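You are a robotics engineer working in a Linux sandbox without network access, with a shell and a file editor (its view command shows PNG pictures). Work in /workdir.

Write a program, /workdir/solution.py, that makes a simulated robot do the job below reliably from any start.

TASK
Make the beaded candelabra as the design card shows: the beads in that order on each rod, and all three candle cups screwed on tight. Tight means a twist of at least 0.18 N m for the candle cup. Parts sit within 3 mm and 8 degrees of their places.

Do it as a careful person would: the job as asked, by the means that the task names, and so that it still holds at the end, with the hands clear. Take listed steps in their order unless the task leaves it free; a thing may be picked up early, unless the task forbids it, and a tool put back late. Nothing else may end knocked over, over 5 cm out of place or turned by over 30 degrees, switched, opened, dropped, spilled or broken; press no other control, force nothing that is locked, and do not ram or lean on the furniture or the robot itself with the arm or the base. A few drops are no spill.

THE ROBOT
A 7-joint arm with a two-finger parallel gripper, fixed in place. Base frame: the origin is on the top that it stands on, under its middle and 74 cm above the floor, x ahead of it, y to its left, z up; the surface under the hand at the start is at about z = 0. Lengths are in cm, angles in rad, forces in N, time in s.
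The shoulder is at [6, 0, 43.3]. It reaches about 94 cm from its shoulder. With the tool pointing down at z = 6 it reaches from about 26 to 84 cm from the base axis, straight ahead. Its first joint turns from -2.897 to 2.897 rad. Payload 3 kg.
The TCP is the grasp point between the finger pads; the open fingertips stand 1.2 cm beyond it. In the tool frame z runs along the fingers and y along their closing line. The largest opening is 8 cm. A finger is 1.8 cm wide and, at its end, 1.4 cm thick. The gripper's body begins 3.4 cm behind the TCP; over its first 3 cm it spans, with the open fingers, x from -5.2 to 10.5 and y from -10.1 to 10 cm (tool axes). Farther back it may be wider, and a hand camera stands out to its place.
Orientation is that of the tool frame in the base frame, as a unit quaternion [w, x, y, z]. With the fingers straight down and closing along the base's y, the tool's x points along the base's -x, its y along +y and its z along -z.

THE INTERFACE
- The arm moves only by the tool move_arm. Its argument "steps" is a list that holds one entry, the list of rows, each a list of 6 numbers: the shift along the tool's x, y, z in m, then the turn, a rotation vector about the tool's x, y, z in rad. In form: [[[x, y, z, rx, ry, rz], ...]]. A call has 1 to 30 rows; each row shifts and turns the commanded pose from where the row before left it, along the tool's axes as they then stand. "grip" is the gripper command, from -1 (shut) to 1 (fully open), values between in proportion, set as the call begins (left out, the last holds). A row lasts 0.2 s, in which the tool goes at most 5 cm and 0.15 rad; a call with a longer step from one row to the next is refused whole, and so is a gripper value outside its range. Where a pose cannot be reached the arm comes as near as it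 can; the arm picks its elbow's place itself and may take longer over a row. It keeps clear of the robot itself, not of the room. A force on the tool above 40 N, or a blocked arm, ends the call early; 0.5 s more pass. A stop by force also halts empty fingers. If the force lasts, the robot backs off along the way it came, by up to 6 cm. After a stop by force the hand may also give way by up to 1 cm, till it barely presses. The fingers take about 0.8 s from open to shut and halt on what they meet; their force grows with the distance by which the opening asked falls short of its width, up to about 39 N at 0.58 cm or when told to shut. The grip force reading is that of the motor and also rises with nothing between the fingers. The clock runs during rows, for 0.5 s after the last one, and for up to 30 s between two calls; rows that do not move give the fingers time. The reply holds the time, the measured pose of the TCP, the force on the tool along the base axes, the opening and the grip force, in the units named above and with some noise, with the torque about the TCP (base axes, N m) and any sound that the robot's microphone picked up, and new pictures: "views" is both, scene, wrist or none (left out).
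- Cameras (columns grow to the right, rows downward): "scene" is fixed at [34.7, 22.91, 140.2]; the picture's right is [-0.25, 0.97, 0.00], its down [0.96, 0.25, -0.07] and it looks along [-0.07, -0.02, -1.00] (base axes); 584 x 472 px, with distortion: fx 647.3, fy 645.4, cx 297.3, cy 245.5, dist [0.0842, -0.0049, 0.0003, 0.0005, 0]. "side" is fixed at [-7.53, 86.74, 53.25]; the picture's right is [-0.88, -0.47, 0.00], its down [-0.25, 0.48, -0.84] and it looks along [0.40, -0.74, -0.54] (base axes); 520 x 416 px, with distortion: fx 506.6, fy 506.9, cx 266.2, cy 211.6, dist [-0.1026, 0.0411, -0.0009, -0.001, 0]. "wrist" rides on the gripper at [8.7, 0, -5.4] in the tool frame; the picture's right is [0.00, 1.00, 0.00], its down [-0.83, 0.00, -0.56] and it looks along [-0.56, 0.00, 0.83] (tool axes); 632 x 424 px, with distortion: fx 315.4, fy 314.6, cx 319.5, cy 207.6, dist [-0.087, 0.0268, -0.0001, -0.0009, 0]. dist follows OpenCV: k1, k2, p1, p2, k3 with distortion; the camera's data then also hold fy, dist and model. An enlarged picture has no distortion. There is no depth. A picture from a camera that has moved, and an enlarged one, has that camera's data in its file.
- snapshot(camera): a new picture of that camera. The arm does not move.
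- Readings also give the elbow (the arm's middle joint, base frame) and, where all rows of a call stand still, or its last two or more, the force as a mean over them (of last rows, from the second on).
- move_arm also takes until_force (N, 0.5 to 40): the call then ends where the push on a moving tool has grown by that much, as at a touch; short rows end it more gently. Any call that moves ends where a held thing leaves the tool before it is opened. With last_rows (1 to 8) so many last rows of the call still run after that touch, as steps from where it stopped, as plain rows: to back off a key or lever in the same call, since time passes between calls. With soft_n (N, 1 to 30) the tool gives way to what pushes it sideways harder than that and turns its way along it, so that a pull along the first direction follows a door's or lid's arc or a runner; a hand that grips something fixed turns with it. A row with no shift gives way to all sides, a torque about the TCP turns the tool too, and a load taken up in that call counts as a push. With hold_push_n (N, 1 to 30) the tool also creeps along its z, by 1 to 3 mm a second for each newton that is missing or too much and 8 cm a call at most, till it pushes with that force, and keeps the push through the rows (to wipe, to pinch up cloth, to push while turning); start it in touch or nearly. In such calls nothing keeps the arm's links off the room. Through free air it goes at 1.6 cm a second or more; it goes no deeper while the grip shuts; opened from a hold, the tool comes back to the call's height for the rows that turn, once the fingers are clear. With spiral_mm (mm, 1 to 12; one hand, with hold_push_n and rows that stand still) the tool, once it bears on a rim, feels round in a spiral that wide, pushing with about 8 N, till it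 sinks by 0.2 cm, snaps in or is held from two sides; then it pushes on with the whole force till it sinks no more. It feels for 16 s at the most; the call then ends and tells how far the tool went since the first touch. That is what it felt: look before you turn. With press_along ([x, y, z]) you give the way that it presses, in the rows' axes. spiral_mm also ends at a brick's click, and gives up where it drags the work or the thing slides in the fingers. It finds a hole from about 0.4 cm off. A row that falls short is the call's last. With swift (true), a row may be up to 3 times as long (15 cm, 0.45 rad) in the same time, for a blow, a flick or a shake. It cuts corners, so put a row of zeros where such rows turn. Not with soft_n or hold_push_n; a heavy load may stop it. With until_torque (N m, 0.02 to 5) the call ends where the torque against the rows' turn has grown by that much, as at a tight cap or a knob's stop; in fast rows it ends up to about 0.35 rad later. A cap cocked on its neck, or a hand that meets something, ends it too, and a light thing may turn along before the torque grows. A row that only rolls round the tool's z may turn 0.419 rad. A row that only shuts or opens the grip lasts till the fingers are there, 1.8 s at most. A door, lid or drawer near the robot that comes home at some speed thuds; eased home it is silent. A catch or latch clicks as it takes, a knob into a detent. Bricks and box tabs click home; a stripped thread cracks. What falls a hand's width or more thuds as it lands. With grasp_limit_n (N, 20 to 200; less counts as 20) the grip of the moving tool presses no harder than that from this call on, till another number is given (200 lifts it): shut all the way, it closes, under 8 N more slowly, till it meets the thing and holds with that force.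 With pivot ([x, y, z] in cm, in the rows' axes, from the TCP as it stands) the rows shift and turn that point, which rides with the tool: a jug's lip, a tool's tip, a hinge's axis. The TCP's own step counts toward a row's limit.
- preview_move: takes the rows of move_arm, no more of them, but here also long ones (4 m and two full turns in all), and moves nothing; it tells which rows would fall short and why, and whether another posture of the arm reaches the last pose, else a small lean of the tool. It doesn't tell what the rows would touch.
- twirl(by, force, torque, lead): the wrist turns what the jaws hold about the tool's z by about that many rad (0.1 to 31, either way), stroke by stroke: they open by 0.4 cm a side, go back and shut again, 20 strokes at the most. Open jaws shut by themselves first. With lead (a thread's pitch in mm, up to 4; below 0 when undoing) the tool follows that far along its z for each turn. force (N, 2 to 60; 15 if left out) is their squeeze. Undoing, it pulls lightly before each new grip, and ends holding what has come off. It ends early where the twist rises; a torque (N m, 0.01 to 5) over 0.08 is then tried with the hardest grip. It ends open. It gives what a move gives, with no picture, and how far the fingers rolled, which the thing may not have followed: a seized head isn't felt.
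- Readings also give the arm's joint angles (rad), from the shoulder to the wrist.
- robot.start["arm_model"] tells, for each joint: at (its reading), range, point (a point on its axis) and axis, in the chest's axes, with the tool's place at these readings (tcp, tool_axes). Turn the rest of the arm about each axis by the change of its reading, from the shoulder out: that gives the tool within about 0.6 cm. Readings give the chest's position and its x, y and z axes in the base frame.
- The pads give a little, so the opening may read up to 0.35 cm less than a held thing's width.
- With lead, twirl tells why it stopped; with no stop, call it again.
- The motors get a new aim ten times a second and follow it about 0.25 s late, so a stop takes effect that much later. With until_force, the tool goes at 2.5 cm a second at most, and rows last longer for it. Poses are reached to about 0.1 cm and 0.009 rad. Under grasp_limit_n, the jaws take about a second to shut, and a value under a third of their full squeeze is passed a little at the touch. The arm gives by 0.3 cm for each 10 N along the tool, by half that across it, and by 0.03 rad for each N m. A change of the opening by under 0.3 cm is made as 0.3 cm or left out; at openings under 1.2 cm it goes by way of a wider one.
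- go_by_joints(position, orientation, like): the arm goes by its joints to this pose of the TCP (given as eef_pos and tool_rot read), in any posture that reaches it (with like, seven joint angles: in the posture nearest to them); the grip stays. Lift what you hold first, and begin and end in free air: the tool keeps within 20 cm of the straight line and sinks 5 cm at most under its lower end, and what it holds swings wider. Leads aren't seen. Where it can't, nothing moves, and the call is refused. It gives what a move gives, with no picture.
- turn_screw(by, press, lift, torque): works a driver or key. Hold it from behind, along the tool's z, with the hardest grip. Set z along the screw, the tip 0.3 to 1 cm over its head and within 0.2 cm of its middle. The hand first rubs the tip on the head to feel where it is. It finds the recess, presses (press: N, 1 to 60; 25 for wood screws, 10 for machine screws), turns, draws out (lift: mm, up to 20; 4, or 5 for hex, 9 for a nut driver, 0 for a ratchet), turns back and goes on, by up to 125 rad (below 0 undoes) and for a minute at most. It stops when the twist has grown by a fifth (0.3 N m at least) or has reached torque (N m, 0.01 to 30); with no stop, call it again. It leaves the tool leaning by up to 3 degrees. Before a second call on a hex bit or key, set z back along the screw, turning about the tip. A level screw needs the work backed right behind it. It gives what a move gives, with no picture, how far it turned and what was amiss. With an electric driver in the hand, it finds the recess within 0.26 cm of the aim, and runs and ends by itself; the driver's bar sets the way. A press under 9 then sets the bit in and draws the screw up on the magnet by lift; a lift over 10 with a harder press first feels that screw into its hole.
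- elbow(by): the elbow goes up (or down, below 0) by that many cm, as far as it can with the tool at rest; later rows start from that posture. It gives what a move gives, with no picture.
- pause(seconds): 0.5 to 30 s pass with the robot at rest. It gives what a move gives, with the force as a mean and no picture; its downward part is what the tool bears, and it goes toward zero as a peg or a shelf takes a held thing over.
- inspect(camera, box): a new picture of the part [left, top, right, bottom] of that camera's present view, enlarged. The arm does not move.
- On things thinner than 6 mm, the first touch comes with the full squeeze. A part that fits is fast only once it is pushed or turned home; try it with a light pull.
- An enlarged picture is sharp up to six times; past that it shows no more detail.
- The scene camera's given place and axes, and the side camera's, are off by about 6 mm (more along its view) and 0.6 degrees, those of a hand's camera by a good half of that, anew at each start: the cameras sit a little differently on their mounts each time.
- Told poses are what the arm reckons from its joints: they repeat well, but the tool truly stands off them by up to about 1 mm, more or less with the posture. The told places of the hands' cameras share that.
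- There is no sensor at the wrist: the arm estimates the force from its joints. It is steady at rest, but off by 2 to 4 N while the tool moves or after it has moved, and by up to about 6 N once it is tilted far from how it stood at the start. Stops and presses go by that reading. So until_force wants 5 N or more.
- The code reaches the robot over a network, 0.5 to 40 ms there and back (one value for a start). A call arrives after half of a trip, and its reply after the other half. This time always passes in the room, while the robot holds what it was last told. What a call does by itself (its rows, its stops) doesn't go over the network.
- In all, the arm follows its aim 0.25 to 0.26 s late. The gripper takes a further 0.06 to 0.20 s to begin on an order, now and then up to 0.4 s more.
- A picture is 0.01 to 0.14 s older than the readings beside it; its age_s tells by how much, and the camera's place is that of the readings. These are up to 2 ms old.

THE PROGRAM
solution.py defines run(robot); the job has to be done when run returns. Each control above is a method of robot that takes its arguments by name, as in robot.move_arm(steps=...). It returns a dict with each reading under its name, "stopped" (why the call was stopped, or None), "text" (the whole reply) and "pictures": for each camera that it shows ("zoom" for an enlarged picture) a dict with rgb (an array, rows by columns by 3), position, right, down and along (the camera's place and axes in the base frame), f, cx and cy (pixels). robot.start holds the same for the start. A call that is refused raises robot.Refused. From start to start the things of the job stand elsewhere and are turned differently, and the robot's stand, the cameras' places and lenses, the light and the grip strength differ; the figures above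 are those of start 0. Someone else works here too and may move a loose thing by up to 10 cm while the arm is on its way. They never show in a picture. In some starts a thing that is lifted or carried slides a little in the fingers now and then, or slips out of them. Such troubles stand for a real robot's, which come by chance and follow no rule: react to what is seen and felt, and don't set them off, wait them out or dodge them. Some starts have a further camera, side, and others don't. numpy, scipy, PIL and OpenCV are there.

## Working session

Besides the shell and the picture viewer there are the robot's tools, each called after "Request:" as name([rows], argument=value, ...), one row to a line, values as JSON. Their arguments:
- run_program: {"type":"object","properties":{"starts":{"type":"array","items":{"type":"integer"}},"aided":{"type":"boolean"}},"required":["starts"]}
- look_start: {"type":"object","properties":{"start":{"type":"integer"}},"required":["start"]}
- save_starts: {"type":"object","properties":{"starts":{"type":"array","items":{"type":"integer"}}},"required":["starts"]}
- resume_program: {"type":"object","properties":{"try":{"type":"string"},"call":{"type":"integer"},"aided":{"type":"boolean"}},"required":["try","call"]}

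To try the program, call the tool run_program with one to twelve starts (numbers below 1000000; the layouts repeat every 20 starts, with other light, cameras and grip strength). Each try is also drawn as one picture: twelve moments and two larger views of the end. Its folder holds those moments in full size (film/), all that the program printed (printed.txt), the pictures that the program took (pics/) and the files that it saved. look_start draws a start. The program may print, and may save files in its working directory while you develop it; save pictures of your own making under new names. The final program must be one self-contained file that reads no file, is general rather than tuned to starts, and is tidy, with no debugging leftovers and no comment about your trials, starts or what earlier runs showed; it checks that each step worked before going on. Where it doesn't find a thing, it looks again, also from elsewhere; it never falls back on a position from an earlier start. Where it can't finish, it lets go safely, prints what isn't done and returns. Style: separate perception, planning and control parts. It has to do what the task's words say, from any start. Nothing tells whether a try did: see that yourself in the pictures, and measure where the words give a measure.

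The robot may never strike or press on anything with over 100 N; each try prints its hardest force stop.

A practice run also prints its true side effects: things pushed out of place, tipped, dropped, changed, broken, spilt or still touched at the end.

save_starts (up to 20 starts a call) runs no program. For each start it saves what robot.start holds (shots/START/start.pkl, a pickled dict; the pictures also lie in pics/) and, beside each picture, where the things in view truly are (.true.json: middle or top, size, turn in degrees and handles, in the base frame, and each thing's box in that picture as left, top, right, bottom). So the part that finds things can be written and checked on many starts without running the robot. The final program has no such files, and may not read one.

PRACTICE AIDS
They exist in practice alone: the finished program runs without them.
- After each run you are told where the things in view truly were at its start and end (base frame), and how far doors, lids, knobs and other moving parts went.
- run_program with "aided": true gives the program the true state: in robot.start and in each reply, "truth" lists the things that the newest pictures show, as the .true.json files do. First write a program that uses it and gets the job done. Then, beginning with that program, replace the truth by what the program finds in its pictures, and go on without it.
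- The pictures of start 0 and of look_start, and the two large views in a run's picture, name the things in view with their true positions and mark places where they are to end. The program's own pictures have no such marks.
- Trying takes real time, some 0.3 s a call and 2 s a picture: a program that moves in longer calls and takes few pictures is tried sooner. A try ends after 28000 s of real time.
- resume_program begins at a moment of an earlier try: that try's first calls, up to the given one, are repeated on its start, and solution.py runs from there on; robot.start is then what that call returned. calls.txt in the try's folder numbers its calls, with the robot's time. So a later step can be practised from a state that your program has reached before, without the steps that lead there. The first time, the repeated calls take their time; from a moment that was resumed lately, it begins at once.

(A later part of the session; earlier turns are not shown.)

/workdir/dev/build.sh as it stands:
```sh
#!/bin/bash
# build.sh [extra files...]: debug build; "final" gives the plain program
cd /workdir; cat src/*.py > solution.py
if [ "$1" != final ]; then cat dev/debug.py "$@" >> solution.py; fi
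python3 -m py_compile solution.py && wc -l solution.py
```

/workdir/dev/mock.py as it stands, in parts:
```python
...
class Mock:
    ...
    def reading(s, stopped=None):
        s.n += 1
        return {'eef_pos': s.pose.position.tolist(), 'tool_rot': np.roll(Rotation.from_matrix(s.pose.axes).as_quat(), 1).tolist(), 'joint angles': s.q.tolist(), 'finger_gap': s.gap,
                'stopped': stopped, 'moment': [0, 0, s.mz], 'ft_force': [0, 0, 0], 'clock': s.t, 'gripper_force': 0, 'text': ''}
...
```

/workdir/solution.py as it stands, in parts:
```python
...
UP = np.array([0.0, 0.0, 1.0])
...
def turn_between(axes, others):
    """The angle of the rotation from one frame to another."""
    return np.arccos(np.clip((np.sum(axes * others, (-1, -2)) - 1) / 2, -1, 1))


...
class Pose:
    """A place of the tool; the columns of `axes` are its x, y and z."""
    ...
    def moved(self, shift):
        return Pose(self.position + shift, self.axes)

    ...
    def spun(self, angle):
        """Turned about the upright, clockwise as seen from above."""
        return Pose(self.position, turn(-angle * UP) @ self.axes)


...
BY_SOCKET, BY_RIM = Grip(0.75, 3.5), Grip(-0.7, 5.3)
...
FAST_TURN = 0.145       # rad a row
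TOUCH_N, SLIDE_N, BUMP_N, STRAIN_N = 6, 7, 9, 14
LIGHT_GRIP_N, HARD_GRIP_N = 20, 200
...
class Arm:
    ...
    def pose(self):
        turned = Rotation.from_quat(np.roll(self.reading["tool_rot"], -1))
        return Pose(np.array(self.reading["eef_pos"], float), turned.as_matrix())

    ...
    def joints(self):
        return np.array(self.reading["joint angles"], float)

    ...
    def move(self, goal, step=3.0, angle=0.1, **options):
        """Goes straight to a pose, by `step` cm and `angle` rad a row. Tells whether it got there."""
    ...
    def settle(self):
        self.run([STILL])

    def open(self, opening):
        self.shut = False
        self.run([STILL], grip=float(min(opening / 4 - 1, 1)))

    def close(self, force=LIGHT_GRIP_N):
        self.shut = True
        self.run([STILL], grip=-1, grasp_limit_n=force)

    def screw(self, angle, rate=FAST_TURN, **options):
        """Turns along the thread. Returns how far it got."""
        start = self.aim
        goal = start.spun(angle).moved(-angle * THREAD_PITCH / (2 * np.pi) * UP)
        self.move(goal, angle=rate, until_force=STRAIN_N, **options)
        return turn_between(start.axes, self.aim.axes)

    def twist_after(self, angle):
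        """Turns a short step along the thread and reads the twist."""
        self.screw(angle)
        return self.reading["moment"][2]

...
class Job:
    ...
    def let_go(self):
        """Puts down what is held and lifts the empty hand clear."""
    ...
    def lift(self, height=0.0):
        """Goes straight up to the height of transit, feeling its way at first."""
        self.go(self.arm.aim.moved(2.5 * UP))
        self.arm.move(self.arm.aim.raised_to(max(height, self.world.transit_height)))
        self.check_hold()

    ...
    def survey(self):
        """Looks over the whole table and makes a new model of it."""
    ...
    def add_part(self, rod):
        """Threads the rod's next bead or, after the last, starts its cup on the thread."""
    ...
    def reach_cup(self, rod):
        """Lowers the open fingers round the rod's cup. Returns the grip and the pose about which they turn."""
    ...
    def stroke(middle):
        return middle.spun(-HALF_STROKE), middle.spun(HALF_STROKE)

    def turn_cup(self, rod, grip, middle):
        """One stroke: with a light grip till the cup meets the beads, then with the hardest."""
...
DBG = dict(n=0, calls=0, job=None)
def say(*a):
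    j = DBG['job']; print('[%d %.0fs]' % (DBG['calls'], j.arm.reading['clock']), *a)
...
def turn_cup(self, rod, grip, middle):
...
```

```bash
cd /workdir; grep -nE 'plan_turning|stroke|idle|closed|step|  end|held|  open|RESULT|!!|Setback|creep' runs/034_start43/printed.txt | cut -c1-215 | sed -n '/stroke 1[89]/,$p' | head -50
```

```text
173:[501 540s] stroke 18.1 [-0.   0.   0.1  3.   0.   0.2 -2.4] ([1.0, 1.8, -1.2], 0.34, 18.0, '')
174:[506 547s] stroke 19.2 [-0.   0.   0.1  3.   0.   0.2 -2.4] ([-1.9, 2.1, -1.1], 0.15, 17.6, '')
175:[511 554s] stroke 20.3 [-0.   0.   0.1  3.   0.   0.2 -2.4] ([-0.9, 0.3, -1.1], 0.21, 18.2, '')
176:[513 556s] plan_turning [37.9   2.15 15.88] yaw 170 pitch 0 roll 0 cost 0.9 q [ 0.  -0.2  0.1  3.   0.   0.3 -2.9] 0.0s
178:[521 565s] creep True left [ 0.02 -0.04 -0.01] of 0.00 F [-0.3, 0.8, -1.6] tilt 0.003
179:[527 570s]   idle    e [ 0.04 -0.03  0.01] r [ 2.  0. -1.] F [-1.0, 1.0, -1.1] M [0.08, -0.1, 0.18] g 5.62 [-0.03  0.1   0.08  2.95 -0.06  0.1  -3.26] 
180:[528 571s]   closed  e [ 0.04 -0.    0.01] r [2. 0. 1.] F [-2.2, 1.0, -0.4] M [0.11, -0.21, 0.21] g 4.27 [-0.03  0.1   0.08  2.95 -0.06  0.1  -3.26] 
181:[529 572s]   step    e [0.04 0.01 0.01] r [2. 0. 1.] F [-0.4, 1.9, -2.1] M [0.03, 0.03, 0.28] g 4.27 [-0.02  0.1   0.07  2.95 -0.05  0.1  -3.19] 
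182:[530 572s]   step    e [ 0.02  0.03 -0.02] r [2. 0. 3.] F [1.6, 0.3, -1.8] M [0.14, 0.29, 0.16] g 4.27 [-0.    0.1   0.06  2.95 -0.04  0.1  -3.13] 
183:[541 580s]   end     e [ 0.07  0.11 -0.01] r [ 1. -3.  6.] F [0.1, 6.2, -0.7] M [0.11, 0.0, 0.22] g 4.27 [ 0.14  0.1  -0.05  2.95  0.06  0.09 -2.44] 
184:[542 582s]   held    e [ 0.07  0.11 -0.01] r [ 1. -3.  1.] F [0.1, 5.9, -1.0] M [0.1, -0.01, 0.21] g 4.27 [ 0.14  0.1  -0.05  2.95  0.06  0.09 -2.43] 
185:[543 583s]   open    e [ 0.07  0.11 -0.01] r [ 1. -3.  1.] F [-0.5, 0.4, -1.0] M [0.1, 0.0, 0.19] g 5.27 [ 0.14  0.1  -0.06  2.95  0.06  0.09 -2.43] 
186:[543 583s] RESULT turned 21.3 twist 0.03 idle 0.16 drop 0.02 [ 0.12  0.    0.12  0.11  0.08  0.02 -0.01  0.    0.04  0.03 -0.06  0.06  0.06]
187:[550 589s]   idle    e [ 0.04 -0.05  0.02] r [ 0. -4. -1.] F [0.9, 2.3, -1.7] M [-0.11, 0.28, 0.2] g 5.27 [-0.09  0.1   0.12  2.95 -0.12  0.09 -3.22] 
188:[551 590s]   closed  e [ 0.04 -0.03  0.02] r [ 0. -4. -1.] F [1.3, 1.9, -1.3] M [-0.12, 0.34, 0.22] g 4.27 [-0.09  0.1   0.12  2.95 -0.12  0.09 -3.22] 
189:[552 591s]   step    e [ 0.04 -0.03  0.02] r [ 0. -4. -1.] F [-0.5, 1.9, -1.4] M [0.07, 0.2, 0.16] g 4.27 [-0.07  0.1   0.11  2.95 -0.11  0.09 -3.15] 
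190:[553 592s]   step    e [ 0.04 -0.02  0.02] r [ 0. -4.  3.] F [-1.4, 0.1, -1.1] M [-0.04, -0.07, 0.17] g 4.27 [-0.06  0.1   0.1   2.95 -0.1   0.09 -3.09] 
191:[564 600s]   end     e [0.05 0.1  0.01] r [1. 2. 6.] F [0.1, 5.1, -0.6] M [0.21, -0.02, 0.2] g 4.27 [ 0.09  0.1  -0.01  2.95  0.02  0.1  -2.41] 
192:[565 601s]   held    e [0.06 0.1  0.01] r [1. 2. 1.] F [-0.1, 5.1, -0.4] M [0.22, -0.05, 0.17] g 4.27 [ 0.09  0.1  -0.01  2.95  0.02  0.1  -2.4 ] 
193:[566 602s]   open    e [0.05 0.1  0.  ] r [ 1.  2. -1.] F [-0.5, -0.2, -0.4] M [0.21, -0.05, 0.13] g 5.26 [ 0.09  0.1  -0.01  2.95  0.02  0.1  -2.4 ] 
194:[566 602s] RESULT turned 22.2 twist 0.06 idle 0.19 drop 0.04 [-0.03 -0.02 -0.05  0.08  0.01  0.07  0.1   0.09  0.07  0.02  0.15  0.07  0.01]
195:[573 608s]   idle    e [-0.   -0.03 -0.  ] r [-2.  2. -1.] F [-0.3, 2.5, -0.4] M [0.04, 0.02, 0.1] g 5.26 [-0.13  0.1   0.15  2.95 -0.16  0.1  -3.18] 
196:[574 609s]   closed  e [-0.   -0.03 -0.  ] r [-2.  2. -1.] F [-0.1, 2.5, -0.4] M [0.06, 0.0, 0.1] g 4.27 [-0.13  0.1   0.15  2.95 -0.16  0.1  -3.18] 
197:[575 610s]   step    e [-0.01 -0.02  0.  ] r [-2.  2.  3.] F [0.1, 2.9, -0.6] M [0.1, 0.06, 0.14] g 4.27 [-0.11  0.1   0.14  2.95 -0.15  0.1  -3.12] 
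198:[576 610s]   step    e [-0.01 -0.01  0.  ] r [-2.  2.  3.] F [0.7, 1.1, -1.3] M [0.04, 0.13, 0.22] g 4.27 [-0.1   0.1   0.13  2.95 -0.14  0.1  -3.06] 
199:[587 618s]   end     e [0.03 0.06 0.  ] r [1. 4. 6.] F [2.0, 6.1, -0.9] M [0.09, 0.4, 0.13] g 4.21 [ 0.03  0.1   0.03  2.95 -0.01  0.1  -2.38] 
200:[588 620s]   held    e [0.03 0.06 0.  ] r [1. 4. 6.] F [2.0, 6.0, -0.9] M [0.07, 0.41, 0.13] g 4.21 [ 0.03  0.1   0.03  2.95 -0.01  0.1  -2.38] 
201:[589 621s]   open    e [ 0.03  0.06 -0.01] r [1. 4. 4.] F [1.8, 0.5, -0.8] M [0.08, 0.39, 0.11] g 5.33 [ 0.04  0.1   0.03  2.95 -0.01  0.1  -2.38] 
202:[589 621s] RESULT turned 23.1 twist 0.01 idle 0.11 drop 0.02 [ 0.03  0.11  0.09  0.03  0.01 -0.03 -0.06 -0.01  0.05  0.01 -0.01  0.02  0.02]
203:[596 626s]   idle    e [-0.01 -0.03  0.03] r [ 0.  0. -1.] F [-0.9, 1.8, -2.7] M [0.15, -0.13, 0.14] g 5.33 [-0.18  0.1   0.19  2.95 -0.19  0.1  -3.16] 
204:[597 628s]   closed  e [-0.   -0.03  0.03] r [ 0.  0. -1.] F [0.6, 1.8, -2.7] M [0.05, -0.25, 0.15] g 4.25 [-0.18  0.1   0.19  2.95 -0.19  0.1  -3.16] 
205:[598 629s]   step    e [0. 0. 0.] r [0. 0. 0.] F [0.6, -1.4, -1.5] M [0.46, 0.31, 0.26] g 4.27 [-0.17  0.1   0.18  2.95 -0.18  0.1  -3.11] stopped in row 1: the force on the tool changed by as much as was asked;
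206:[599 630s]   step    e [ 0.09 -0.01  0.  ] r [ 4. -4.  0.] F [-9.7, 3.2, 20.3] M [-0.06, -0.12, 0.3] g 4.27 [-0.18  0.1   0.19  2.95 -0.17  0.09 -3.12] stopped in row 1: the force on the tool changed by as much 
207:[600 630s]   step    e [ 0.1  -0.02  0.  ] r [ 4. -4.  0.] F [-8.2, 3.1, 21.9] M [0.08, 0.29, 0.23] g 4.27 [-0.18  0.1   0.19  2.95 -0.17  0.09 -3.12] stopped in row 1: the force on the tool changed by as much a
208:[601 631s]   step    e [ 0.07 -0.01  0.  ] r [ 2. -2.  0.] F [-0.8, 0.2, -5.6] M [0.12, -0.03, 0.09] g 4.25 [-0.17  0.1   0.19  2.95 -0.17  0.09 -3.11] stopped in row 1: the force on the tool changed by as much 
209:[601 631s]   end     e [ 0.07 -0.01  0.  ] r [ 2. -2.  0.] F [-0.8, 0.2, -5.6] M [0.12, -0.03, 0.09] g 4.25 [-0.17  0.1   0.19  2.95 -0.17  0.09 -3.11] stopped in row 1: the force on the tool changed by as much 
210:[602 632s]   held    e [ 0.09 -0.01  0.  ] r [ 2. -4.  0.] F [-6.9, 2.3, 13.3] M [0.15, 0.38, 0.16] g 4.25 [-0.16  0.1   0.18  2.95 -0.18  0.09 -3.1 ] 
211:[603 634s]   open    e [ 0.08  0.   -0.01] r [ 2. -4.  0.] F [-0.2, 1.8, -1.0] M [-0.08, -0.04, 0.24] g 5.26 [-0.17  0.1   0.18  2.95 -0.18  0.09 -3.11] 
212:[603 634s] RESULT turned 23.1 twist 0.08 idle 0.14 drop -0.08 [ 0.12  0.16  0.09 -0.05]
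213:[610 639s]   idle    e [ 0.08  0.02 -0.04] r [ 3. -6.  1.] F [-0.7, 1.8, -0.2] M [-0.14, -0.01, 0.12] g 5.26 [-0.19  0.1   0.21  2.95 -0.2   0.09 -3.16] 
214:[611 640s]   closed  e [ 0.05  0.   -0.05] r [ 3. -6.  3.] F [0.8, -1.8, -0.7] M [0.47, 0.28, 0.3] g 4.19 [-0.19  0.1   0.2   2.95 -0.2   0.09 -3.16] 
215:[612 641s]   step    e [0.11 0.   0.  ] r [ 3. -6.  3.] F [-0.2, -1.6, -2.1] M [0.48, 0.29, 0.29] g 4.18 [-0.19  0.1   0.2   2.95 -0.2   0.09 -3.16] stopped in row 1: the force on the tool changed by as much as 
216:[613 642s]   step    e [0.16 0.   0.  ] r [ 3. -6.  3.] F [-0.5, 2.9, -0.4] M [-0.37, 0.06, 0.25] g 4.18 [-0.19  0.11  0.2   2.94 -0.2   0.09 -3.16] stopped in row 1: the force on the tool changed by as much as 
217:[614 642s]   step    e [0.18 0.01 0.  ] r [ 3. -8.  3.] F [-3.4, 4.9, 8.0] M [-0.33, 0.06, 0.18] g 4.18 [-0.19  0.11  0.2   2.94 -0.2   0.09 -3.16] stopped in row 1: the force on the tool changed by as much as w
218:[615 643s]   step    e [0.13 0.01 0.  ] r [ 2. -4.  3.] F [-0.5, 2.1, -2.8] M [0.29, 0.06, 0.19] g 4.18 [-0.19  0.11  0.2   2.94 -0.21  0.09 -3.16] stopped in row 1: the force on the tool changed by as much as w
219:[615 643s]   end     e [0.13 0.01 0.  ] r [ 2. -4.  3.] F [-0.5, 2.1, -2.8] M [0.29, 0.06, 0.19] g 4.18 [-0.19  0.11  0.2   2.94 -0.21  0.09 -3.16] stopped in row 1: the force on the tool changed by as much as w
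220:[616 644s]   held    e [ 0.2   0.02 -0.01] r [ 3. -8.  3.] F [-8.9, 4.1, 21.8] M [0.02, -0.07, 0.12] g 4.19 [-0.19  0.11  0.19  2.94 -0.21  0.08 -3.16] 
221:[617 646s]   open    e [ 0.21  0.02 -0.01] r [ 1. -8.  3.] F [0.3, 1.2, -1.1] M [-0.01, 0.04, 0.16] g 5.27 [-0.19  0.11  0.19  2.94 -0.21  0.09 -3.15] 
222:[617 646s] RESULT turned 23.1 twist 0.08 idle 0.15 drop -0.04 [0.14 0.1  0.03 0.04]
223:[624 650s]   idle    e [ 0.24  0.02 -0.02] r [ 1. -8.  1.] F [-1.0, -0.5, -1.8] M [0.14, 0.11, 0.17] g 5.27 [-0.2   0.1   0.2   2.94 -0.22  0.09 -3.15] 
```

```bash
cd /workdir; for s in 43 53 55 57; do echo == $s; grep -E 'WRING|plan_turning' runs/032_start$s/printed.txt | cut -c1-150 | tail -14; done
```

```text
== 43
[1643 1841s] WRING 0.00 idle 0.06 [ 0.02 -0.03 -0.04  0.03  0.   -0.04]
[1653 1849s] WRING 0.00 idle -0.08 [ 0.06  0.03 -0.03 -0.04 -0.01  0.37]
[1663 1857s] WRING 0.00 idle 0.09 [ 0.03  0.09 -0.01 -0.05 -0.07 -0.03]
[1673 1865s] WRING 0.00 idle 0.07 [-0.01  0.02  0.05  0.04 -0.09 -0.15]
[1683 1874s] WRING 0.00 idle 0.05 [-0.07 -0.01  0.04 -0.02  0.07 -0.01]
[1693 1882s] WRING 0.00 idle 0.10 [-0.05 -0.01 -0.    0.04  0.03  0.07]
[1703 1892s] WRING 0.00 idle 0.22 [-0.01 -0.02 -0.01 -0.02  0.04  0.25]
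[1713 1900s] WRING 0.00 idle 0.15 [-0.07 -0.02  0.05 -0.04  0.06  0.2 ]
[1723 1909s] WRING 0.00 idle 0.09 [ 0.03  0.    0.04  0.01 -0.09  0.19]
[1733 1918s] WRING 0.00 idle 0.06 [-0.02 -0.03  0.03 -0.01  0.04  0.27]
[1743 1927s] WRING 0.00 idle 0.06 [-0.07 -0.04  0.03 -0.01  0.1   0.16]
[1753 1934s] WRING 0.00 idle 0.03 [ 0.01 -0.06 -0.08  0.03  0.09  0.36]
[1836 2005s] plan_turning [37.99  2.17 15.8 ] yaw -0 pitch 0 roll 0 cost 1.1 q [ 0.  -0.2  0.   3.   0.   0.3  0.1] 0.0s
[1864 2034s] WRING 0.37 idle 0.14 [ 0.05  0.07 -0.04 -0.01 -0.05 -0.1   0.1   0.21  0.15  0.22  0.12  0.3   0.41  0.3   0.48]
== 53
[1258 1406s] WRING 0.00 idle -0.01 [-0.08 -0.01  0.02  0.03  0.04 -0.25]
[1268 1414s] WRING 0.00 idle -0.26 [ 0.03 -0.09 -0.02 -0.02  0.08  0.19]
[1278 1422s] WRING 0.00 idle -0.09 [ 0.   -0.01  0.01  0.01 -0.03 -0.04]
[1288 1431s] WRING 0.00 idle -0.14 [ 0.04 -0.01 -0.03  0.04 -0.04 -0.04]
[1298 1439s] WRING 0.00 idle -0.04 [-0.08 -0.03 -0.01  0.03  0.09  0.08]
[1380 1513s] plan_turning [33.5   5.04 11.11] yaw -90 pitch 6 roll 0 cost 2.6 q [ 0.4  0.2 -0.4  2.6 -2.6 -0.4 -2.1] 0.0s
[1407 1540s] WRING 0.00 idle -0.14 [-0.06 -0.01 -0.03  0.05  0.06  0.05  0.19  0.14  0.04  0.08  0.19  0.29  0.12 -0.06]
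[1426 1555s] WRING 0.38 idle -0.14 [ 0.12  0.06 -0.03 -0.05 -0.08 -0.15  0.09  0.2   0.15  0.11  0.34  0.32  0.26  0.47  0.49]
[1510 1660s] plan_turning [33.53 22.13 12.94] yaw 100 pitch 0 roll 0 cost 0.4 q [ 0.2  0.   0.5  2.9 -0.   0.3 -1.1] 0.0s
[1644 1846s] plan_turning [33.51 22.01 11.1 ] yaw -90 pitch 0 roll 0 cost 2.2 q [ 2.3  0.6 -1.4  2.8  1.2  0.6  1.5] 0.0s
[1673 1875s] WRING 0.36 idle -0.04 [-0.06 -0.01 -0.03  0.08  0.01  0.09  0.15  0.2   0.18  0.15  0.21  0.34  0.36  0.33  0.41]
[1725 1934s] plan_turning [33.4  13.62 17.64] yaw 170 pitch -6 roll 0 cost 1.0 q [ 0.5 -0.2 -0.   3.   0.1  0.5 -2.6] 0.2s
[1848 2104s] plan_turning [33.35 13.56 15.85] yaw -150 pitch -6 roll 0 cost 1.3 q [ 0.4 -0.2  0.1  3.   0.   0.5 -3.2] 0.2s
[1876 2129s] WRING 0.30 idle -0.17 [ 0.03 -0.01 -0.05  0.    0.01  0.    0.05  0.17  0.21  0.06  0.05  0.23  0.17  0.2   0.25  0.38  0.3   0.26]
== 55
[1878 2087s] WRING 0.00 idle -0.03 [ 0.   -0.07  0.01  0.02  0.03  0.  ]
[1888 2095s] WRING 0.00 idle -0.06 [-0.05 -0.03  0.03 -0.01  0.06 -0.05]
[1970 2166s] plan_turning [25.49 14.66 15.85] yaw 60 pitch 0 roll 0 cost 2.5 q [-0.6  0.2  1.4  2.7  2.6 -0.5 -2.9] 0.3s
[1991 2189s] WRING 0.00 idle -0.08 [ 0.04  0.01 -0.06 -0.01  0.04 -0.05  0.18]
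[2001 2197s] WRING 0.00 idle -0.10 [-0.02  0.    0.02  0.04 -0.05  0.12]
[2011 2206s] WRING 0.00 idle 0.05 [-0.06  0.03 -0.07  0.03  0.07 -0.03]
[2021 2214s] WRING 0.00 idle -0.00 [-0.04 -0.05 -0.01  0.05  0.03 -0.08]
[2043 2231s] WRING 0.12 idle -0.06 [ 0.05 -0.01  0.03 -0.02 -0.07 -0.08  0.01  0.12  0.16  0.09  0.09 -0.03 -0.03  0.03 -0.05  0.03 -0.08  0.01]
[2053 2240s] WRING 0.00 idle -0.05 [ 0.02 -0.06  0.    0.01  0.01  0.03]
[2063 2248s] WRING 0.00 idle -0.03 [-0.04  0.02 -0.02  0.    0.02  0.09]
[2085 2266s] WRING 0.11 idle -0.05 [ 0.02  0.04 -0.03 -0.03 -0.02  0.08 -0.02  0.06  0.    0.07 -0.03 -0.19  0.04  0.09  0.13  0.17  0.03  0.02]
[2107 2283s] WRING 0.01 idle 0.03 [-0.11  0.01  0.02  0.02  0.05 -0.19 -0.12 -0.03 -0.09 -0.07 -0.08  0.01 -0.06 -0.02  0.    0.01  0.05 -0.21]
[2119 2294s] WRING 0.00 idle -0.01 [ 0.03  0.01  0.02  0.02 -0.06  0.07  0.06  0.02]
[2141 2312s] WRING 0.36 idle -0.03 [ 0.05  0.03 -0.   -0.01 -0.06  0.04 -0.04 -0.03 -0.18 -0.07  0.16  0.03  0.18  0.26  0.26  0.41  0.39  0.4 ]
== 57
[1679 2014s] WRING 0.07 idle 0.13 [-0.02  0.    0.   -0.01  0.03  0.07  0.05  0.11  0.04 -0.03 -0.05 -0.17 -0.02  0.03 -0.12  0.01 -0.04  0.06]
[1701 2033s] WRING 0.34 idle 0.07 [-0.05 -0.03 -0.    0.04  0.05 -0.01 -0.05  0.06 -0.03  0.17  0.31  0.14  0.42  0.33  0.36  0.27  0.12  0.34]
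[1751 2093s] plan_turning [48.69  1.4  12.94] yaw -0 pitch 0 roll 0 cost 0.1 q [ 0.1  0.2 -0.1  2.6  0.   0.3  0. ] 0.0s
[1865 2249s] plan_turning [48.56  1.42 11.16] yaw -170 pitch 0 roll 0 cost 1.2 q [-0.2  0.2  0.2  2.6 -0.1  0.3 -3.2] 0.0s
[1897 2281s] WRING 0.00 idle 0.09 [ 0.04  0.05 -0.01 -0.02 -0.04 -0.   -0.02 -0.16 -0.06 -0.03 -0.07 -0.06 -0.15 -0.13 -0.1  -0.17 -0.14 -0.03]
[1919 2299s] WRING 0.10 idle 0.12 [ 0.02 -0.03  0.04 -0.   -0.02 -0.05 -0.03 -0.08 -0.03  0.03  0.14  0.17  0.05  0.04  0.01  0.05  0.07  0.16]
[1941 2317s] WRING 0.00 idle 0.24 [-0.11  0.03  0.05  0.04  0.01 -0.05 -0.03 -0.   -0.02 -0.06 -0.05 -0.07 -0.08 -0.08 -0.19 -0.12 -0.16 -0.14]
[1963 2335s] WRING 0.01 idle 0.09 [ 0.01  0.01 -0.04 -0.02  0.03 -0.04 -0.07  0.04 -0.08 -0.08 -0.05  0.    0.05  0.01 -0.06  0.01  0.04  0.03]
[1981 2350s] WRING 0.38 idle 0.04 [ 0.02  0.02 -0.03  0.01 -0.    0.09  0.16  0.17  0.15  0.25  0.27  0.39  0.32  0.56]
[2026 2402s] plan_turning [40.36  0.05 17.64] yaw 170 pitch 0 roll 0 cost 0.3 q [-0.  -0.1  0.   2.9  0.   0.3 -3. ] 0.0s
[2154 2587s] plan_turning [40.23  0.02 15.81] yaw 170 pitch 0 roll 0 cost 0.7 q [-0.  -0.1  0.   2.9  0.   0.3 -3. ] 0.0s
[2182 2613s] WRING 0.09 idle 0.12 [ 0.05 -0.01 -0.04 -0.02  0.    0.07  0.04  0.06  0.05  0.05  0.15  0.08  0.06  0.04  0.05  0.06  0.11 -0.06]
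[2204 2632s] WRING 0.01 idle 0.26 [-0.03 -0.    0.02  0.02 -0.    0.01  0.01  0.02 -0.08 -0.11 -0.09 -0.03 -0.12 -0.09 -0.12 -0.04 -0.01 -0.09]
[2223 2648s] WRING 0.38 idle 0.09 [-0.01 -0.01 -0.05  0.02  0.06  0.13  0.15  0.1   0.2   0.25  0.1   0.28  0.36  0.47  0.43]
```

```bash
cd /workdir; grep -l twirl runs/*/calls.txt | tail -8; f=$(grep -l twirl runs/*/calls.txt | tail -1); d=$(dirname $f); grep -iE 'twirl' $d/printed.txt | cut -c1-330 | tail -12; ls tmp dev; ls *.md notes* 2>/dev/null
```

```text
runs/007_start4/calls.txt
runs/008_start4/calls.txt
runs/012_start5/calls.txt
runs/018_start5/calls.txt
twirl t1304.7 [ 0.17 -0.08 -0.01] roll 0.55 Mz -0.18 3.88 0.0 1.1 2  []
twirl t1313.4 [ 0.21 -0.11 -0.05] roll 0.54 Mz -0.1 3.91 0.0 1.1 2  []
twirl t1322.1 [ 0.18 -0.1  -0.06] roll 0.55 Mz -0.12 3.91 0.1 1.1 2  []
twirl t1330.5 [ 0.23 -0.1  -0.07] roll 0.55 Mz -0.19 3.94 0.1 1.1 2  []
twirl t1343.8 [ 0.2  -0.12 -0.07] roll -0.20 Mz -0.16 3.84 0.0 0.209 2 the twist at the wrist rose to the torque asked for []
twirl t1353.3 [ 0.18 -0.11 -0.08] roll 0.55 Mz -0.09 3.91 0.0 1.1 2  []
twirl t1363.2 [ 0.2  -0.13 -0.12] roll 0.54 Mz -0.12 3.91 0.1 1.1 2  []
twirl t1373.9 [ 0.17 -0.07 -0.11] roll 0.56 Mz -0.21 3.91 0.1 1.1 2  []
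twirl t1384.0 [ 0.16 -0.07 -0.11] roll 0.54 Mz -0.13 3.91 0.1 1.1 2  []
dev:
S.py
build.sh
cal.pkl
cal.py
col.py
d001_survey.pkl
debug.py
digest.py
ed.py
fchk.py
fchk2.py
geo.py
kin.py
lg.sh
lib0.py
lib1.py
m.py
mall.sh
mk.sh
mock.py
mounts.pkl
ortho.py
showfit.py
showw.py
sv.py
t1.py
t10.py
t11.py
t12.py
t13.py
t14.py
t15.py
t16.py
t17.py
t18.py
t19.py
t2.py
t20.py
t3.py
t30.py
t4.py
t5.py
t6.py
t7.py
t8.py
t9.py
worlds.py

tmp:
W_027_start31_0.pkl
W_027_start33_-1.pkl
W_027_start39_-1.pkl
a.png
b.png
e1.py
e2.py
e3.py
e4.py
e5.py
e6.py
e7.py
e8.py
e9.py
m2.txt
m4.txt
m_0.txt
m_1.txt
m_10.txt
m_11.txt
m_12.txt
m_13.txt
m_14.txt
m_15.txt
m_16.txt
m_17.txt
m_18.txt
m_19.txt
m_2.txt
m_3.txt
m_4.txt
m_5.txt
m_6.txt
m_7.txt
m_8.txt
m_9.txt
m_scene_0.png
m_scene_12.png
m_scene_18.png
m_scene_6.png
m_side_0.png
m_side_12.png
m_side_18.png
m_side_6.png
m_wrist_0.png
m_wrist_12.png
m_wrist_18.png
m_wrist_6.png
ma.txt
mb.txt
mont.py
src_023
src_027
st.py
truth.py
w0.pkl
w1.pkl
w10.pkl
w11.pkl
w12.pkl
w13.pkl
w14.pkl
w15.pkl
w16.pkl
w17.pkl
w18.pkl
w19.pkl
w2.pkl
w3.pkl
w4.pkl
w5.pkl
w6.pkl
w7.pkl
w8.pkl
w9.pkl
x.py
x_31.py
x_31b.py
x_cup.py
x_cup2.py
x_cup3.py
x_exp.py
x_hop.py
x_roll.py
x_slide.py
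x_survey.py
x_undo.py
x_wr.py
```

```bash
cd /workdir; for d in runs/032_start*; do echo -n "$d: "; grep -E 'WRING' $d/printed.txt | awk '{printf "%s ", $4}'; echo; done | cut -c1-260; tail -5 runs/032_start53/printed.txt | cut -c1-300; ls runs/032_start53 | grep -v '^d[0-9]'
```

```text
runs/032_start40: 0.44 0.27 0.42 0.04 0.09 0.27 0.41 
runs/032_start43: 0.08 0.03 0.25 0.41 0.08 0.01 0.02 0.28 0.40 0.13 0.07 0.00 0.21 0.00 0.00 0.00 0.00 0.00 0.00 0.00 0.00 0.00 0.00 0.00 0.00 0.37 
runs/032_start44: 0.16 0.37 0.12 0.08 0.11 0.14 0.36 0.09 0.02 0.15 0.10 0.04 0.36 
runs/032_start46: 
runs/032_start48: 0.43 0.37 0.11 0.03 0.03 0.39 
runs/032_start51: 0.27 0.38 0.21 0.46 0.38 
runs/032_start53: 0.00 0.00 0.00 0.00 0.00 0.00 0.00 0.00 0.00 0.00 0.00 0.00 0.00 0.00 0.00 0.00 0.00 0.00 0.00 0.00 0.00 0.00 0.00 0.38 0.36 0.30 
runs/032_start55: 0.00 0.00 0.00 0.00 0.00 0.50 0.08 0.17 0.09 0.36 0.00 0.00 0.00 0.00 0.00 0.00 0.00 0.00 0.00 0.00 0.00 0.00 0.00 0.00 0.00 0.00 0.00 0.00 0.00 0.00 0.00 0.07 0.00 0.00 0.00 0.00 0.00 0.00 0.00 0.12 0.00 0.00 0.11 0.01 0.00 0.36 
runs/032_start56: 0.39 0.36 0.19 0.40 
runs/032_start57: 0.06 0.07 0.34 0.00 0.10 0.00 0.01 0.38 0.09 0.01 0.38 
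runs/032_start59: 0.04 0.00 0.36 0.06 0.38 0.38 
runs/032_start62: 0.10 0.13 0.39 0.14 0.30 0.36 0.22 0.46 
[1856 2112s] creep True left [-0.01  0.01 -0.06] of 0.00 F [0.7, 0.0, 1.2] tilt 0.004
[1876 2129s] WRING 0.30 idle -0.17 [ 0.03 -0.01 -0.05  0.    0.01  0.    0.05  0.17  0.21  0.06  0.05  0.23  0.17  0.2   0.25  0.38  0.3   0.26]
[1877 2131s] stroke 22.8 True True [33.36 13.55 15.84] [ 0.3  0.1  0.2  2.9  0.1  0.2 -2.8] F ([0.6, 4.3, 0.7], 0.09, 43.5, '')
The candelabra is complete.
                                                                                                                                                                                                                                                                                                            
calls.txt
film
film.png
pics
printed.txt
solution.py
```

```bash
cd /workdir; cat > tmp/x_h.py <<'EOF'


def scan(j, rod):
    arm = j.arm
    rod.seated = True
    grip, middle = j.reach_cup(rod)
    z0 = middle.position[2] - grip.height
    say('cup z', z0, arm.joints.round(1))
    for force in (200, 28):
        for n, h in enumerate(np.arange(-1.5, -0.15, 0.1)):
            m = Pose(np.append(middle.position[:2], z0 + h), middle.axes)
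            way = 1 if n % 2 == 0 else -1
            arm.move(m.spun(-0.3 * way), 0.3, angle=FAST_TURN, until_force=BUMP_N); arm.settle()
            z = arm.pose.position[2] - z0
            arm.close(force); gaps, fs, stop = [arm.reading['finger_gap']], [], ''
            for i in range(6):
                arm.screw(0.09 * way); gaps.append(arm.reading['finger_gap']); fs.append(arm.reading['ft_force'][2])
                if arm.reading['stopped']: stop = 'STOP'; break
            arm.open(grip.opening); arm.open(grip.opening)
            say('SCAN', force, 'h %.2f' % z, 'gaps', np.array(gaps), 'Fz', np.array(fs).round(0), stop)
    j.lift(); rod.seated = False
def plateau(j, rod):
    arm = j.arm
    grip, middle = j.reach_cup(rod)
    first, last = j.stroke(middle)
    for n in range(32):
        arm.move(first, angle=FAST_TURN, until_force=BUMP_N); start = arm.aim
        arm.close(LIGHT_GRIP_N); arm.screw(turn_between(start.axes, last.axes), until_torque=0.36)
        rod.turned += turn_between(start.axes, arm.aim.axes); m = arm.reading['moment'][2]; s = arm.reading['stopped']
        arm.open(grip.opening)
        if rod.turned > 22: say('LIGHT %.1f' % rod.turned, 'M %.2f' % m, 'drop %.2f' % (m - arm.reading['moment'][2]), (s or '')[17:40])
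        if rod.turned > 28.6: break
    for g, force in ((BY_SOCKET, 20), (BY_SOCKET, 200), (BY_SOCKET, 200), (BY_RIM, 20), (BY_RIM, 28), (BY_RIM, 200)):
        arm.open(g.opening + 0.3)
        m = middle.moved((g.height - grip.height) * UP); first, last = j.stroke(m)
        arm.move(first, 0.5, angle=FAST_TURN, until_force=BUMP_N)
        idle = np.mean([arm.twist_after(0.03) for _ in range(5)])
        arm.close(force); tw = []
        for i in range(11):
            tw.append(arm.twist_after(0.07) - idle)
            if arm.reading['stopped'] or len(tw) > 3 and np.mean(tw[-4:]) > 0.38: break
        gf, s = arm.reading['gripper_force'], arm.reading['stopped']
        arm.open(g.opening); after = np.mean([arm.twist_after(0.03) for _ in range(4)])
        say('PLAT', g.height, force, gf, 'idle %.2f after %.2f' % (idle, after - idle), np.array(tw), (s or '')[17:40])
    DBG['tw'].clear(); j.lift()
def work(j):
    j.let_go(); j.survey()
    rod = j.rods[0]
    while rod.beads < len(rod.design): j.add_part(rod)
    j.add_part(rod)
    arm = j.arm
    grip, middle = j.reach_cup(rod)
    for _ in range(5): j.turn_cup(rod, grip, middle)
    j.lift()
    scan(j, rod)
    plateau(j, rod)
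Job.work = work
Job.left_to_do = lambda j: []
EOF
bash dev/build.sh tmp/x_h.py; python3 -c "import ast;ast.parse(open('solution.py').read())"
```

```text
2181 solution.py
```

Request:
run_program(starts=[53,43,55])

```text
start 53: the program ran to its end; ended at 958 s after 874 calls; force stops 0; side effects: candle cup1 is still touched; picture: runs/035_start53/film.png
truly, at the start (base frame, cm): candelabra base middle [33.5, 13.5, 7.5], turned -90.0 degrees; spacer bead middle [40.4, 44.4, 1.3], turned 90.0 degrees; round bead middle [26.5, 43.6, 2.1], turned 130.0 degrees; barrel bead middle [33.0, 48.8, 2.1], turned 170.0 degrees; spacer bead middle [27.9, 30.1, 0.9], turned -69.0 degrees; spacer bead middle [40.5, -10.3, 1.3], turned -74.0 degrees; round bead middle [53.3, -20.7, 1.3], turned 14.0 degrees; barrel bead middle [25.5, -15.0, 2.1], turned 174.0 degrees; spacer bead middle [33.7, -12.0, 1.3], turned -148.0 degrees; spacer bead middle [44.4, -23.4, 1.3], turned 155.0 degrees; round bead middle [45.2, 49.5, 1.4], turned 50.0 degrees; disc bead middle [24.2, -3.0, 0.9], turned -1.0 degrees; barrel bead middle [33.8, 37.8, 2.1], turned 170.0 degrees; disc bead middle [33.9, -17.2, 1.4], turned -108.0 degrees; round bead middle [26.5, 38.4, 2.1], turned -70.0 degrees; spacer bead middle [42.2, -4.5, 1.3], turned 111.0 degrees
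truly, at the end (base frame, cm): candelabra base middle [33.4, 12.8, 7.5], turned -91.0 degrees; spacer bead middle [40.4, 44.4, 1.3], turned 90.0 degrees; round bead middle [33.1, 4.3, 4.7], turned 15.0 degrees; barrel bead middle [33.0, 48.8, 2.1], turned 170.0 degrees; spacer bead middle [33.2, 4.4, 3.0], turned 114.0 degrees; spacer bead middle [40.5, -10.3, 1.3], turned -74.0 degrees; round bead middle [53.3, -20.7, 1.3], turned 14.0 degrees; barrel bead middle [25.5, -15.0, 2.1], turned 174.0 degrees; spacer bead middle [33.7, -12.0, 1.3], turned -148.0 degrees; spacer bead middle [44.4, -23.4, 1.3], turned 155.0 degrees; round bead middle [45.3, 49.5, 1.4], turned 50.0 degrees; disc bead middle [24.2, -3.0, 0.9], turned -1.0 degrees; barrel bead middle [33.1, 4.3, 7.3], turned 28.0 degrees; disc bead middle [33.9, -17.2, 1.4], turned -108.0 degrees; round bead middle [26.5, 38.4, 2.1], turned -70.0 degrees; spacer bead middle [33.1, 4.3, 9.0], turned -16.0 degrees
); j.lift()
                       ~~~~~~^^
  File "solution.py", line 1619, in lift
    self.go(self.arm.aim.moved(2.5 * UP))
    ~~~~~~~^^^^^^^^^^^^^^^^^^^^^^^^^^^^^^
  File "solution.py", line 1615, in go
    raise Setback("the hand was stopped on its way: " + self.arm.reading["stopped"])
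<run_path>.Setback: the hand was stopped on its way: stopped in row 1: the force on the tool changed by as much as was asked; the commanded pose now lies on the row's line, as far along as the tool got

                                                                                                                                                                                                                                                                                                                                                                                                                                                                                                                                                                                                                                                                                                                                                                                                                                                                                                                                                                                                                                                                                                                                                                                                                                                                                                                                                                                                                                                                                                                                                                                                                                                                                                                                                                                                                                                                                                                                                                                                                                                                                END

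start 43: the program ran to its end; ended at 638 s after 594 calls; force stops 16, the hardest at 90 N; side effects: candle cup1 is still touched; picture: runs/035_start43/film.png
truly, at the start (base frame, cm): candelabra base middle [37.9, 2.2, 7.5], turned 86.0 degrees; spacer bead middle [33.6, 30.8, 1.3], turned -20.0 degrees; round bead middle [26.5, 30.6, 2.1], turned 135.0 degrees; barrel bead middle [29.0, 42.5, 1.3], turned -27.0 degrees; spacer bead middle [29.1, 24.8, 1.3], turned 69.0 degrees; spacer bead middle [24.7, -27.6, 1.3], turned 91.0 degrees; round bead middle [29.5, -33.5, 2.1], turned 152.0 degrees; barrel bead middle [27.0, -16.7, 2.1], turned 131.0 degrees; spacer bead middle [31.1, -22.2, 1.3], turned -149.0 degrees; spacer bead middle [22.1, -35.9, 0.9], turned 169.0 degrees; round bead middle [23.0, 37.2, 2.1], turned 100.0 degrees; disc bead middle [39.1, -29.8, 1.4], turned -118.0 degrees; barrel bead middle [28.1, 19.5, 2.1], turned -60.0 degrees; disc bead middle [31.2, -27.4, 1.4], turned -109.0 degrees; round bead middle [42.4, 22.1, 2.1], turned -88.0 degrees; spacer bead middle [24.6, -22.4, 1.3], turned -29.0 degrees
truly, at the end (base frame, cm): candelabra base middle [39.3, 0.4, 11.2], turned 62.0 degrees; spacer bead middle [33.6, 30.8, 1.3], turned -20.0 degrees; round bead middle [34.3, -7.0, 11.0], turned -23.0 degrees; barrel bead middle [29.0, 42.5, 1.3], turned -27.0 degrees; spacer bead middle [33.5, -7.0, 9.5], turned 21.0 degrees; spacer bead middle [24.7, -27.6, 1.3], turned 91.0 degrees; round bead middle [29.5, -33.5, 2.1], turned 152.0 degrees; barrel bead middle [27.0, -16.7, 2.1], turned 131.0 degrees; spacer bead middle [36.3, -6.8, 14.8], turned -124.0 degrees; spacer bead middle [22.1, -35.9, 0.9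], turned 169.0 degrees; round bead middle [23.0, 37.2, 2.1], turned 100.0 degrees; disc bead middle [39.1, -29.8, 1.4], turned -118.0 degrees; barrel bead middle [35.5, -6.9, 13.3], turned -106.0 degrees; disc bead middle [31.2, -27.4, 1.4], turned -109.0 degrees; round bead middle [42.4, 22.1, 2.1], turned -88.0 degrees; spacer bead middle [24.6, -22.4, 1.3], turned -29.0 degrees
_run(Spy(robot))
         ~~~~^^^^^^^^^^^^
  File "solution.py", line 2037, in run
    job.work()
    ~~~~~~~~^^
  File "solution.py", line 2179, in work
    plateau(j, rod)
    ~~~~~~~^^^^^^^^
  File "solution.py", line 2147, in plateau
    grip, middle = j.reach_cup(rod)
                   ~~~~~~~~~~~^^^^^
  File "solution.py", line 1984, in reach_cup
    raise Setback(f"the cup is not to be seen on the {rod.name} rod")
<run_path>.Setback: the cup is not to be seen on the first outer rod

                                                                                                                                                                                                                                                                                                                                                                                                                                                                                                                                                                                                                                                                                                                                                                                                                                                                                                                                                                                                                                                                                                                                                                                                                                                                                                                                                                                                                                                                                                                                                                               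                                                                                                                                                                                                                                                                                                                                                                                                                                                                                                 END

start 55: the program ran to its end; ended at 748 s after 711 calls; force stops 0; side effects: none; picture: runs/035_start55/film.png
truly, at the start (base frame, cm): candelabra base middle [25.2, 14.7, 7.5], turned 108.0 degrees; spacer bead middle [16.9, 38.6, 1.3], turned -31.0 degrees; round bead middle [22.7, 34.2, 1.5], turned 36.0 degrees; barrel bead middle [-1.4, 30.0, 1.2], turned -153.0 degrees; spacer bead middle [3.0, 36.6, 1.3], turned -173.0 degrees; spacer bead middle [41.6, -2.9, 1.3], turned -129.0 degrees; round bead middle [51.4, -9.5, 2.1], turned 153.0 degrees; barrel bead middle [37.3, 0.2, 2.1], turned -145.0 degrees; spacer bead middle [45.8, -6.2, 1.3], turned -66.0 degrees; spacer bead middle [47.2, -12.6, 1.3], turned -172.0 degrees; round bead middle [20.3, 47.9, 1.5], turned -60.0 degrees; disc bead middle [39.8, 5.3, 1.4], turned 97.0 degrees; barrel bead middle [7.7, 33.3, 2.1], turned -25.0 degrees; disc bead middle [49.2, -2.5, 1.4], turned -65.0 degrees; round bead middle [10.4, 36.9, 2.1], turned -128.0 degrees; spacer bead middle [45.3, 8.8, 1.3], turned -71.0 degrees
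truly, at the end (base frame, cm): candelabra base middle [25.2, 14.5, 7.5], turned 108.0 degrees; spacer bead middle [27.8, 6.4, 9.1], turned 146.0 degrees; round bead middle [27.7, 6.5, 4.8], turned 109.0 degrees; barrel bead middle [-1.4, 30.0, 1.2], turned -153.0 degrees; spacer bead middle [3.0, 36.6, 1.3], turned -173.0 degrees; spacer bead middle [27.8, 6.4, 3.1], turned 154.0 degrees; round bead middle [51.4, -9.5, 2.1], turned 153.0 degrees; barrel bead middle [27.8, 6.4, 7.3], turned -147.0 degrees; spacer bead middle [45.8, -6.2, 1.3], turned -66.0 degrees; spacer bead middle [47.2, -12.6, 1.3], turned -172.0 degrees; round bead middle [20.3, 47.9, 1.5], turned -60.0 degrees; disc bead middle [39.8, 5.3, 1.4], turned 97.0 degrees; barrel bead middle [7.7, 33.3, 2.1], turned -25.0 degrees; disc bead middle [49.2, -2.5, 1.4], turned -65.0 degrees; round bead middle [10.4, 36.9, 2.1], turned -128.0 degrees; spacer bead middle [45.3, 8.8, 1.3], turned -71.0 degrees
   try: _run(Spy(robot))
         ~~~~^^^^^^^^^^^^
  File "solution.py", line 2037, in run
    job.work()
    ~~~~~~~~^^
  File "solution.py", line 2179, in work
    plateau(j, rod)
    ~~~~~~~^^^^^^^^
  File "solution.py", line 2147, in plateau
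    grip, middle = j.reach_cup(rod)
                   ~~~~~~~~~~~^^^^^
  File "solution.py", line 1991, in reach_cup
    raise Setback(f"there is no room to turn the {rod.name} cup")
<run_path>.Setback: there is no room to turn the first outer cup

                                                                                                                                                                                                                                                                                                                                                                                                                                                                                                                                                                                                                                                                                                                                                                                                                                                                                                                                                                                                                                                                                                                                                                                                                                                                                                                                                                                                                                                                                                                                                                                                                                                                                                                                                                                                                                                                                                                                                                                                                                                                                END
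```

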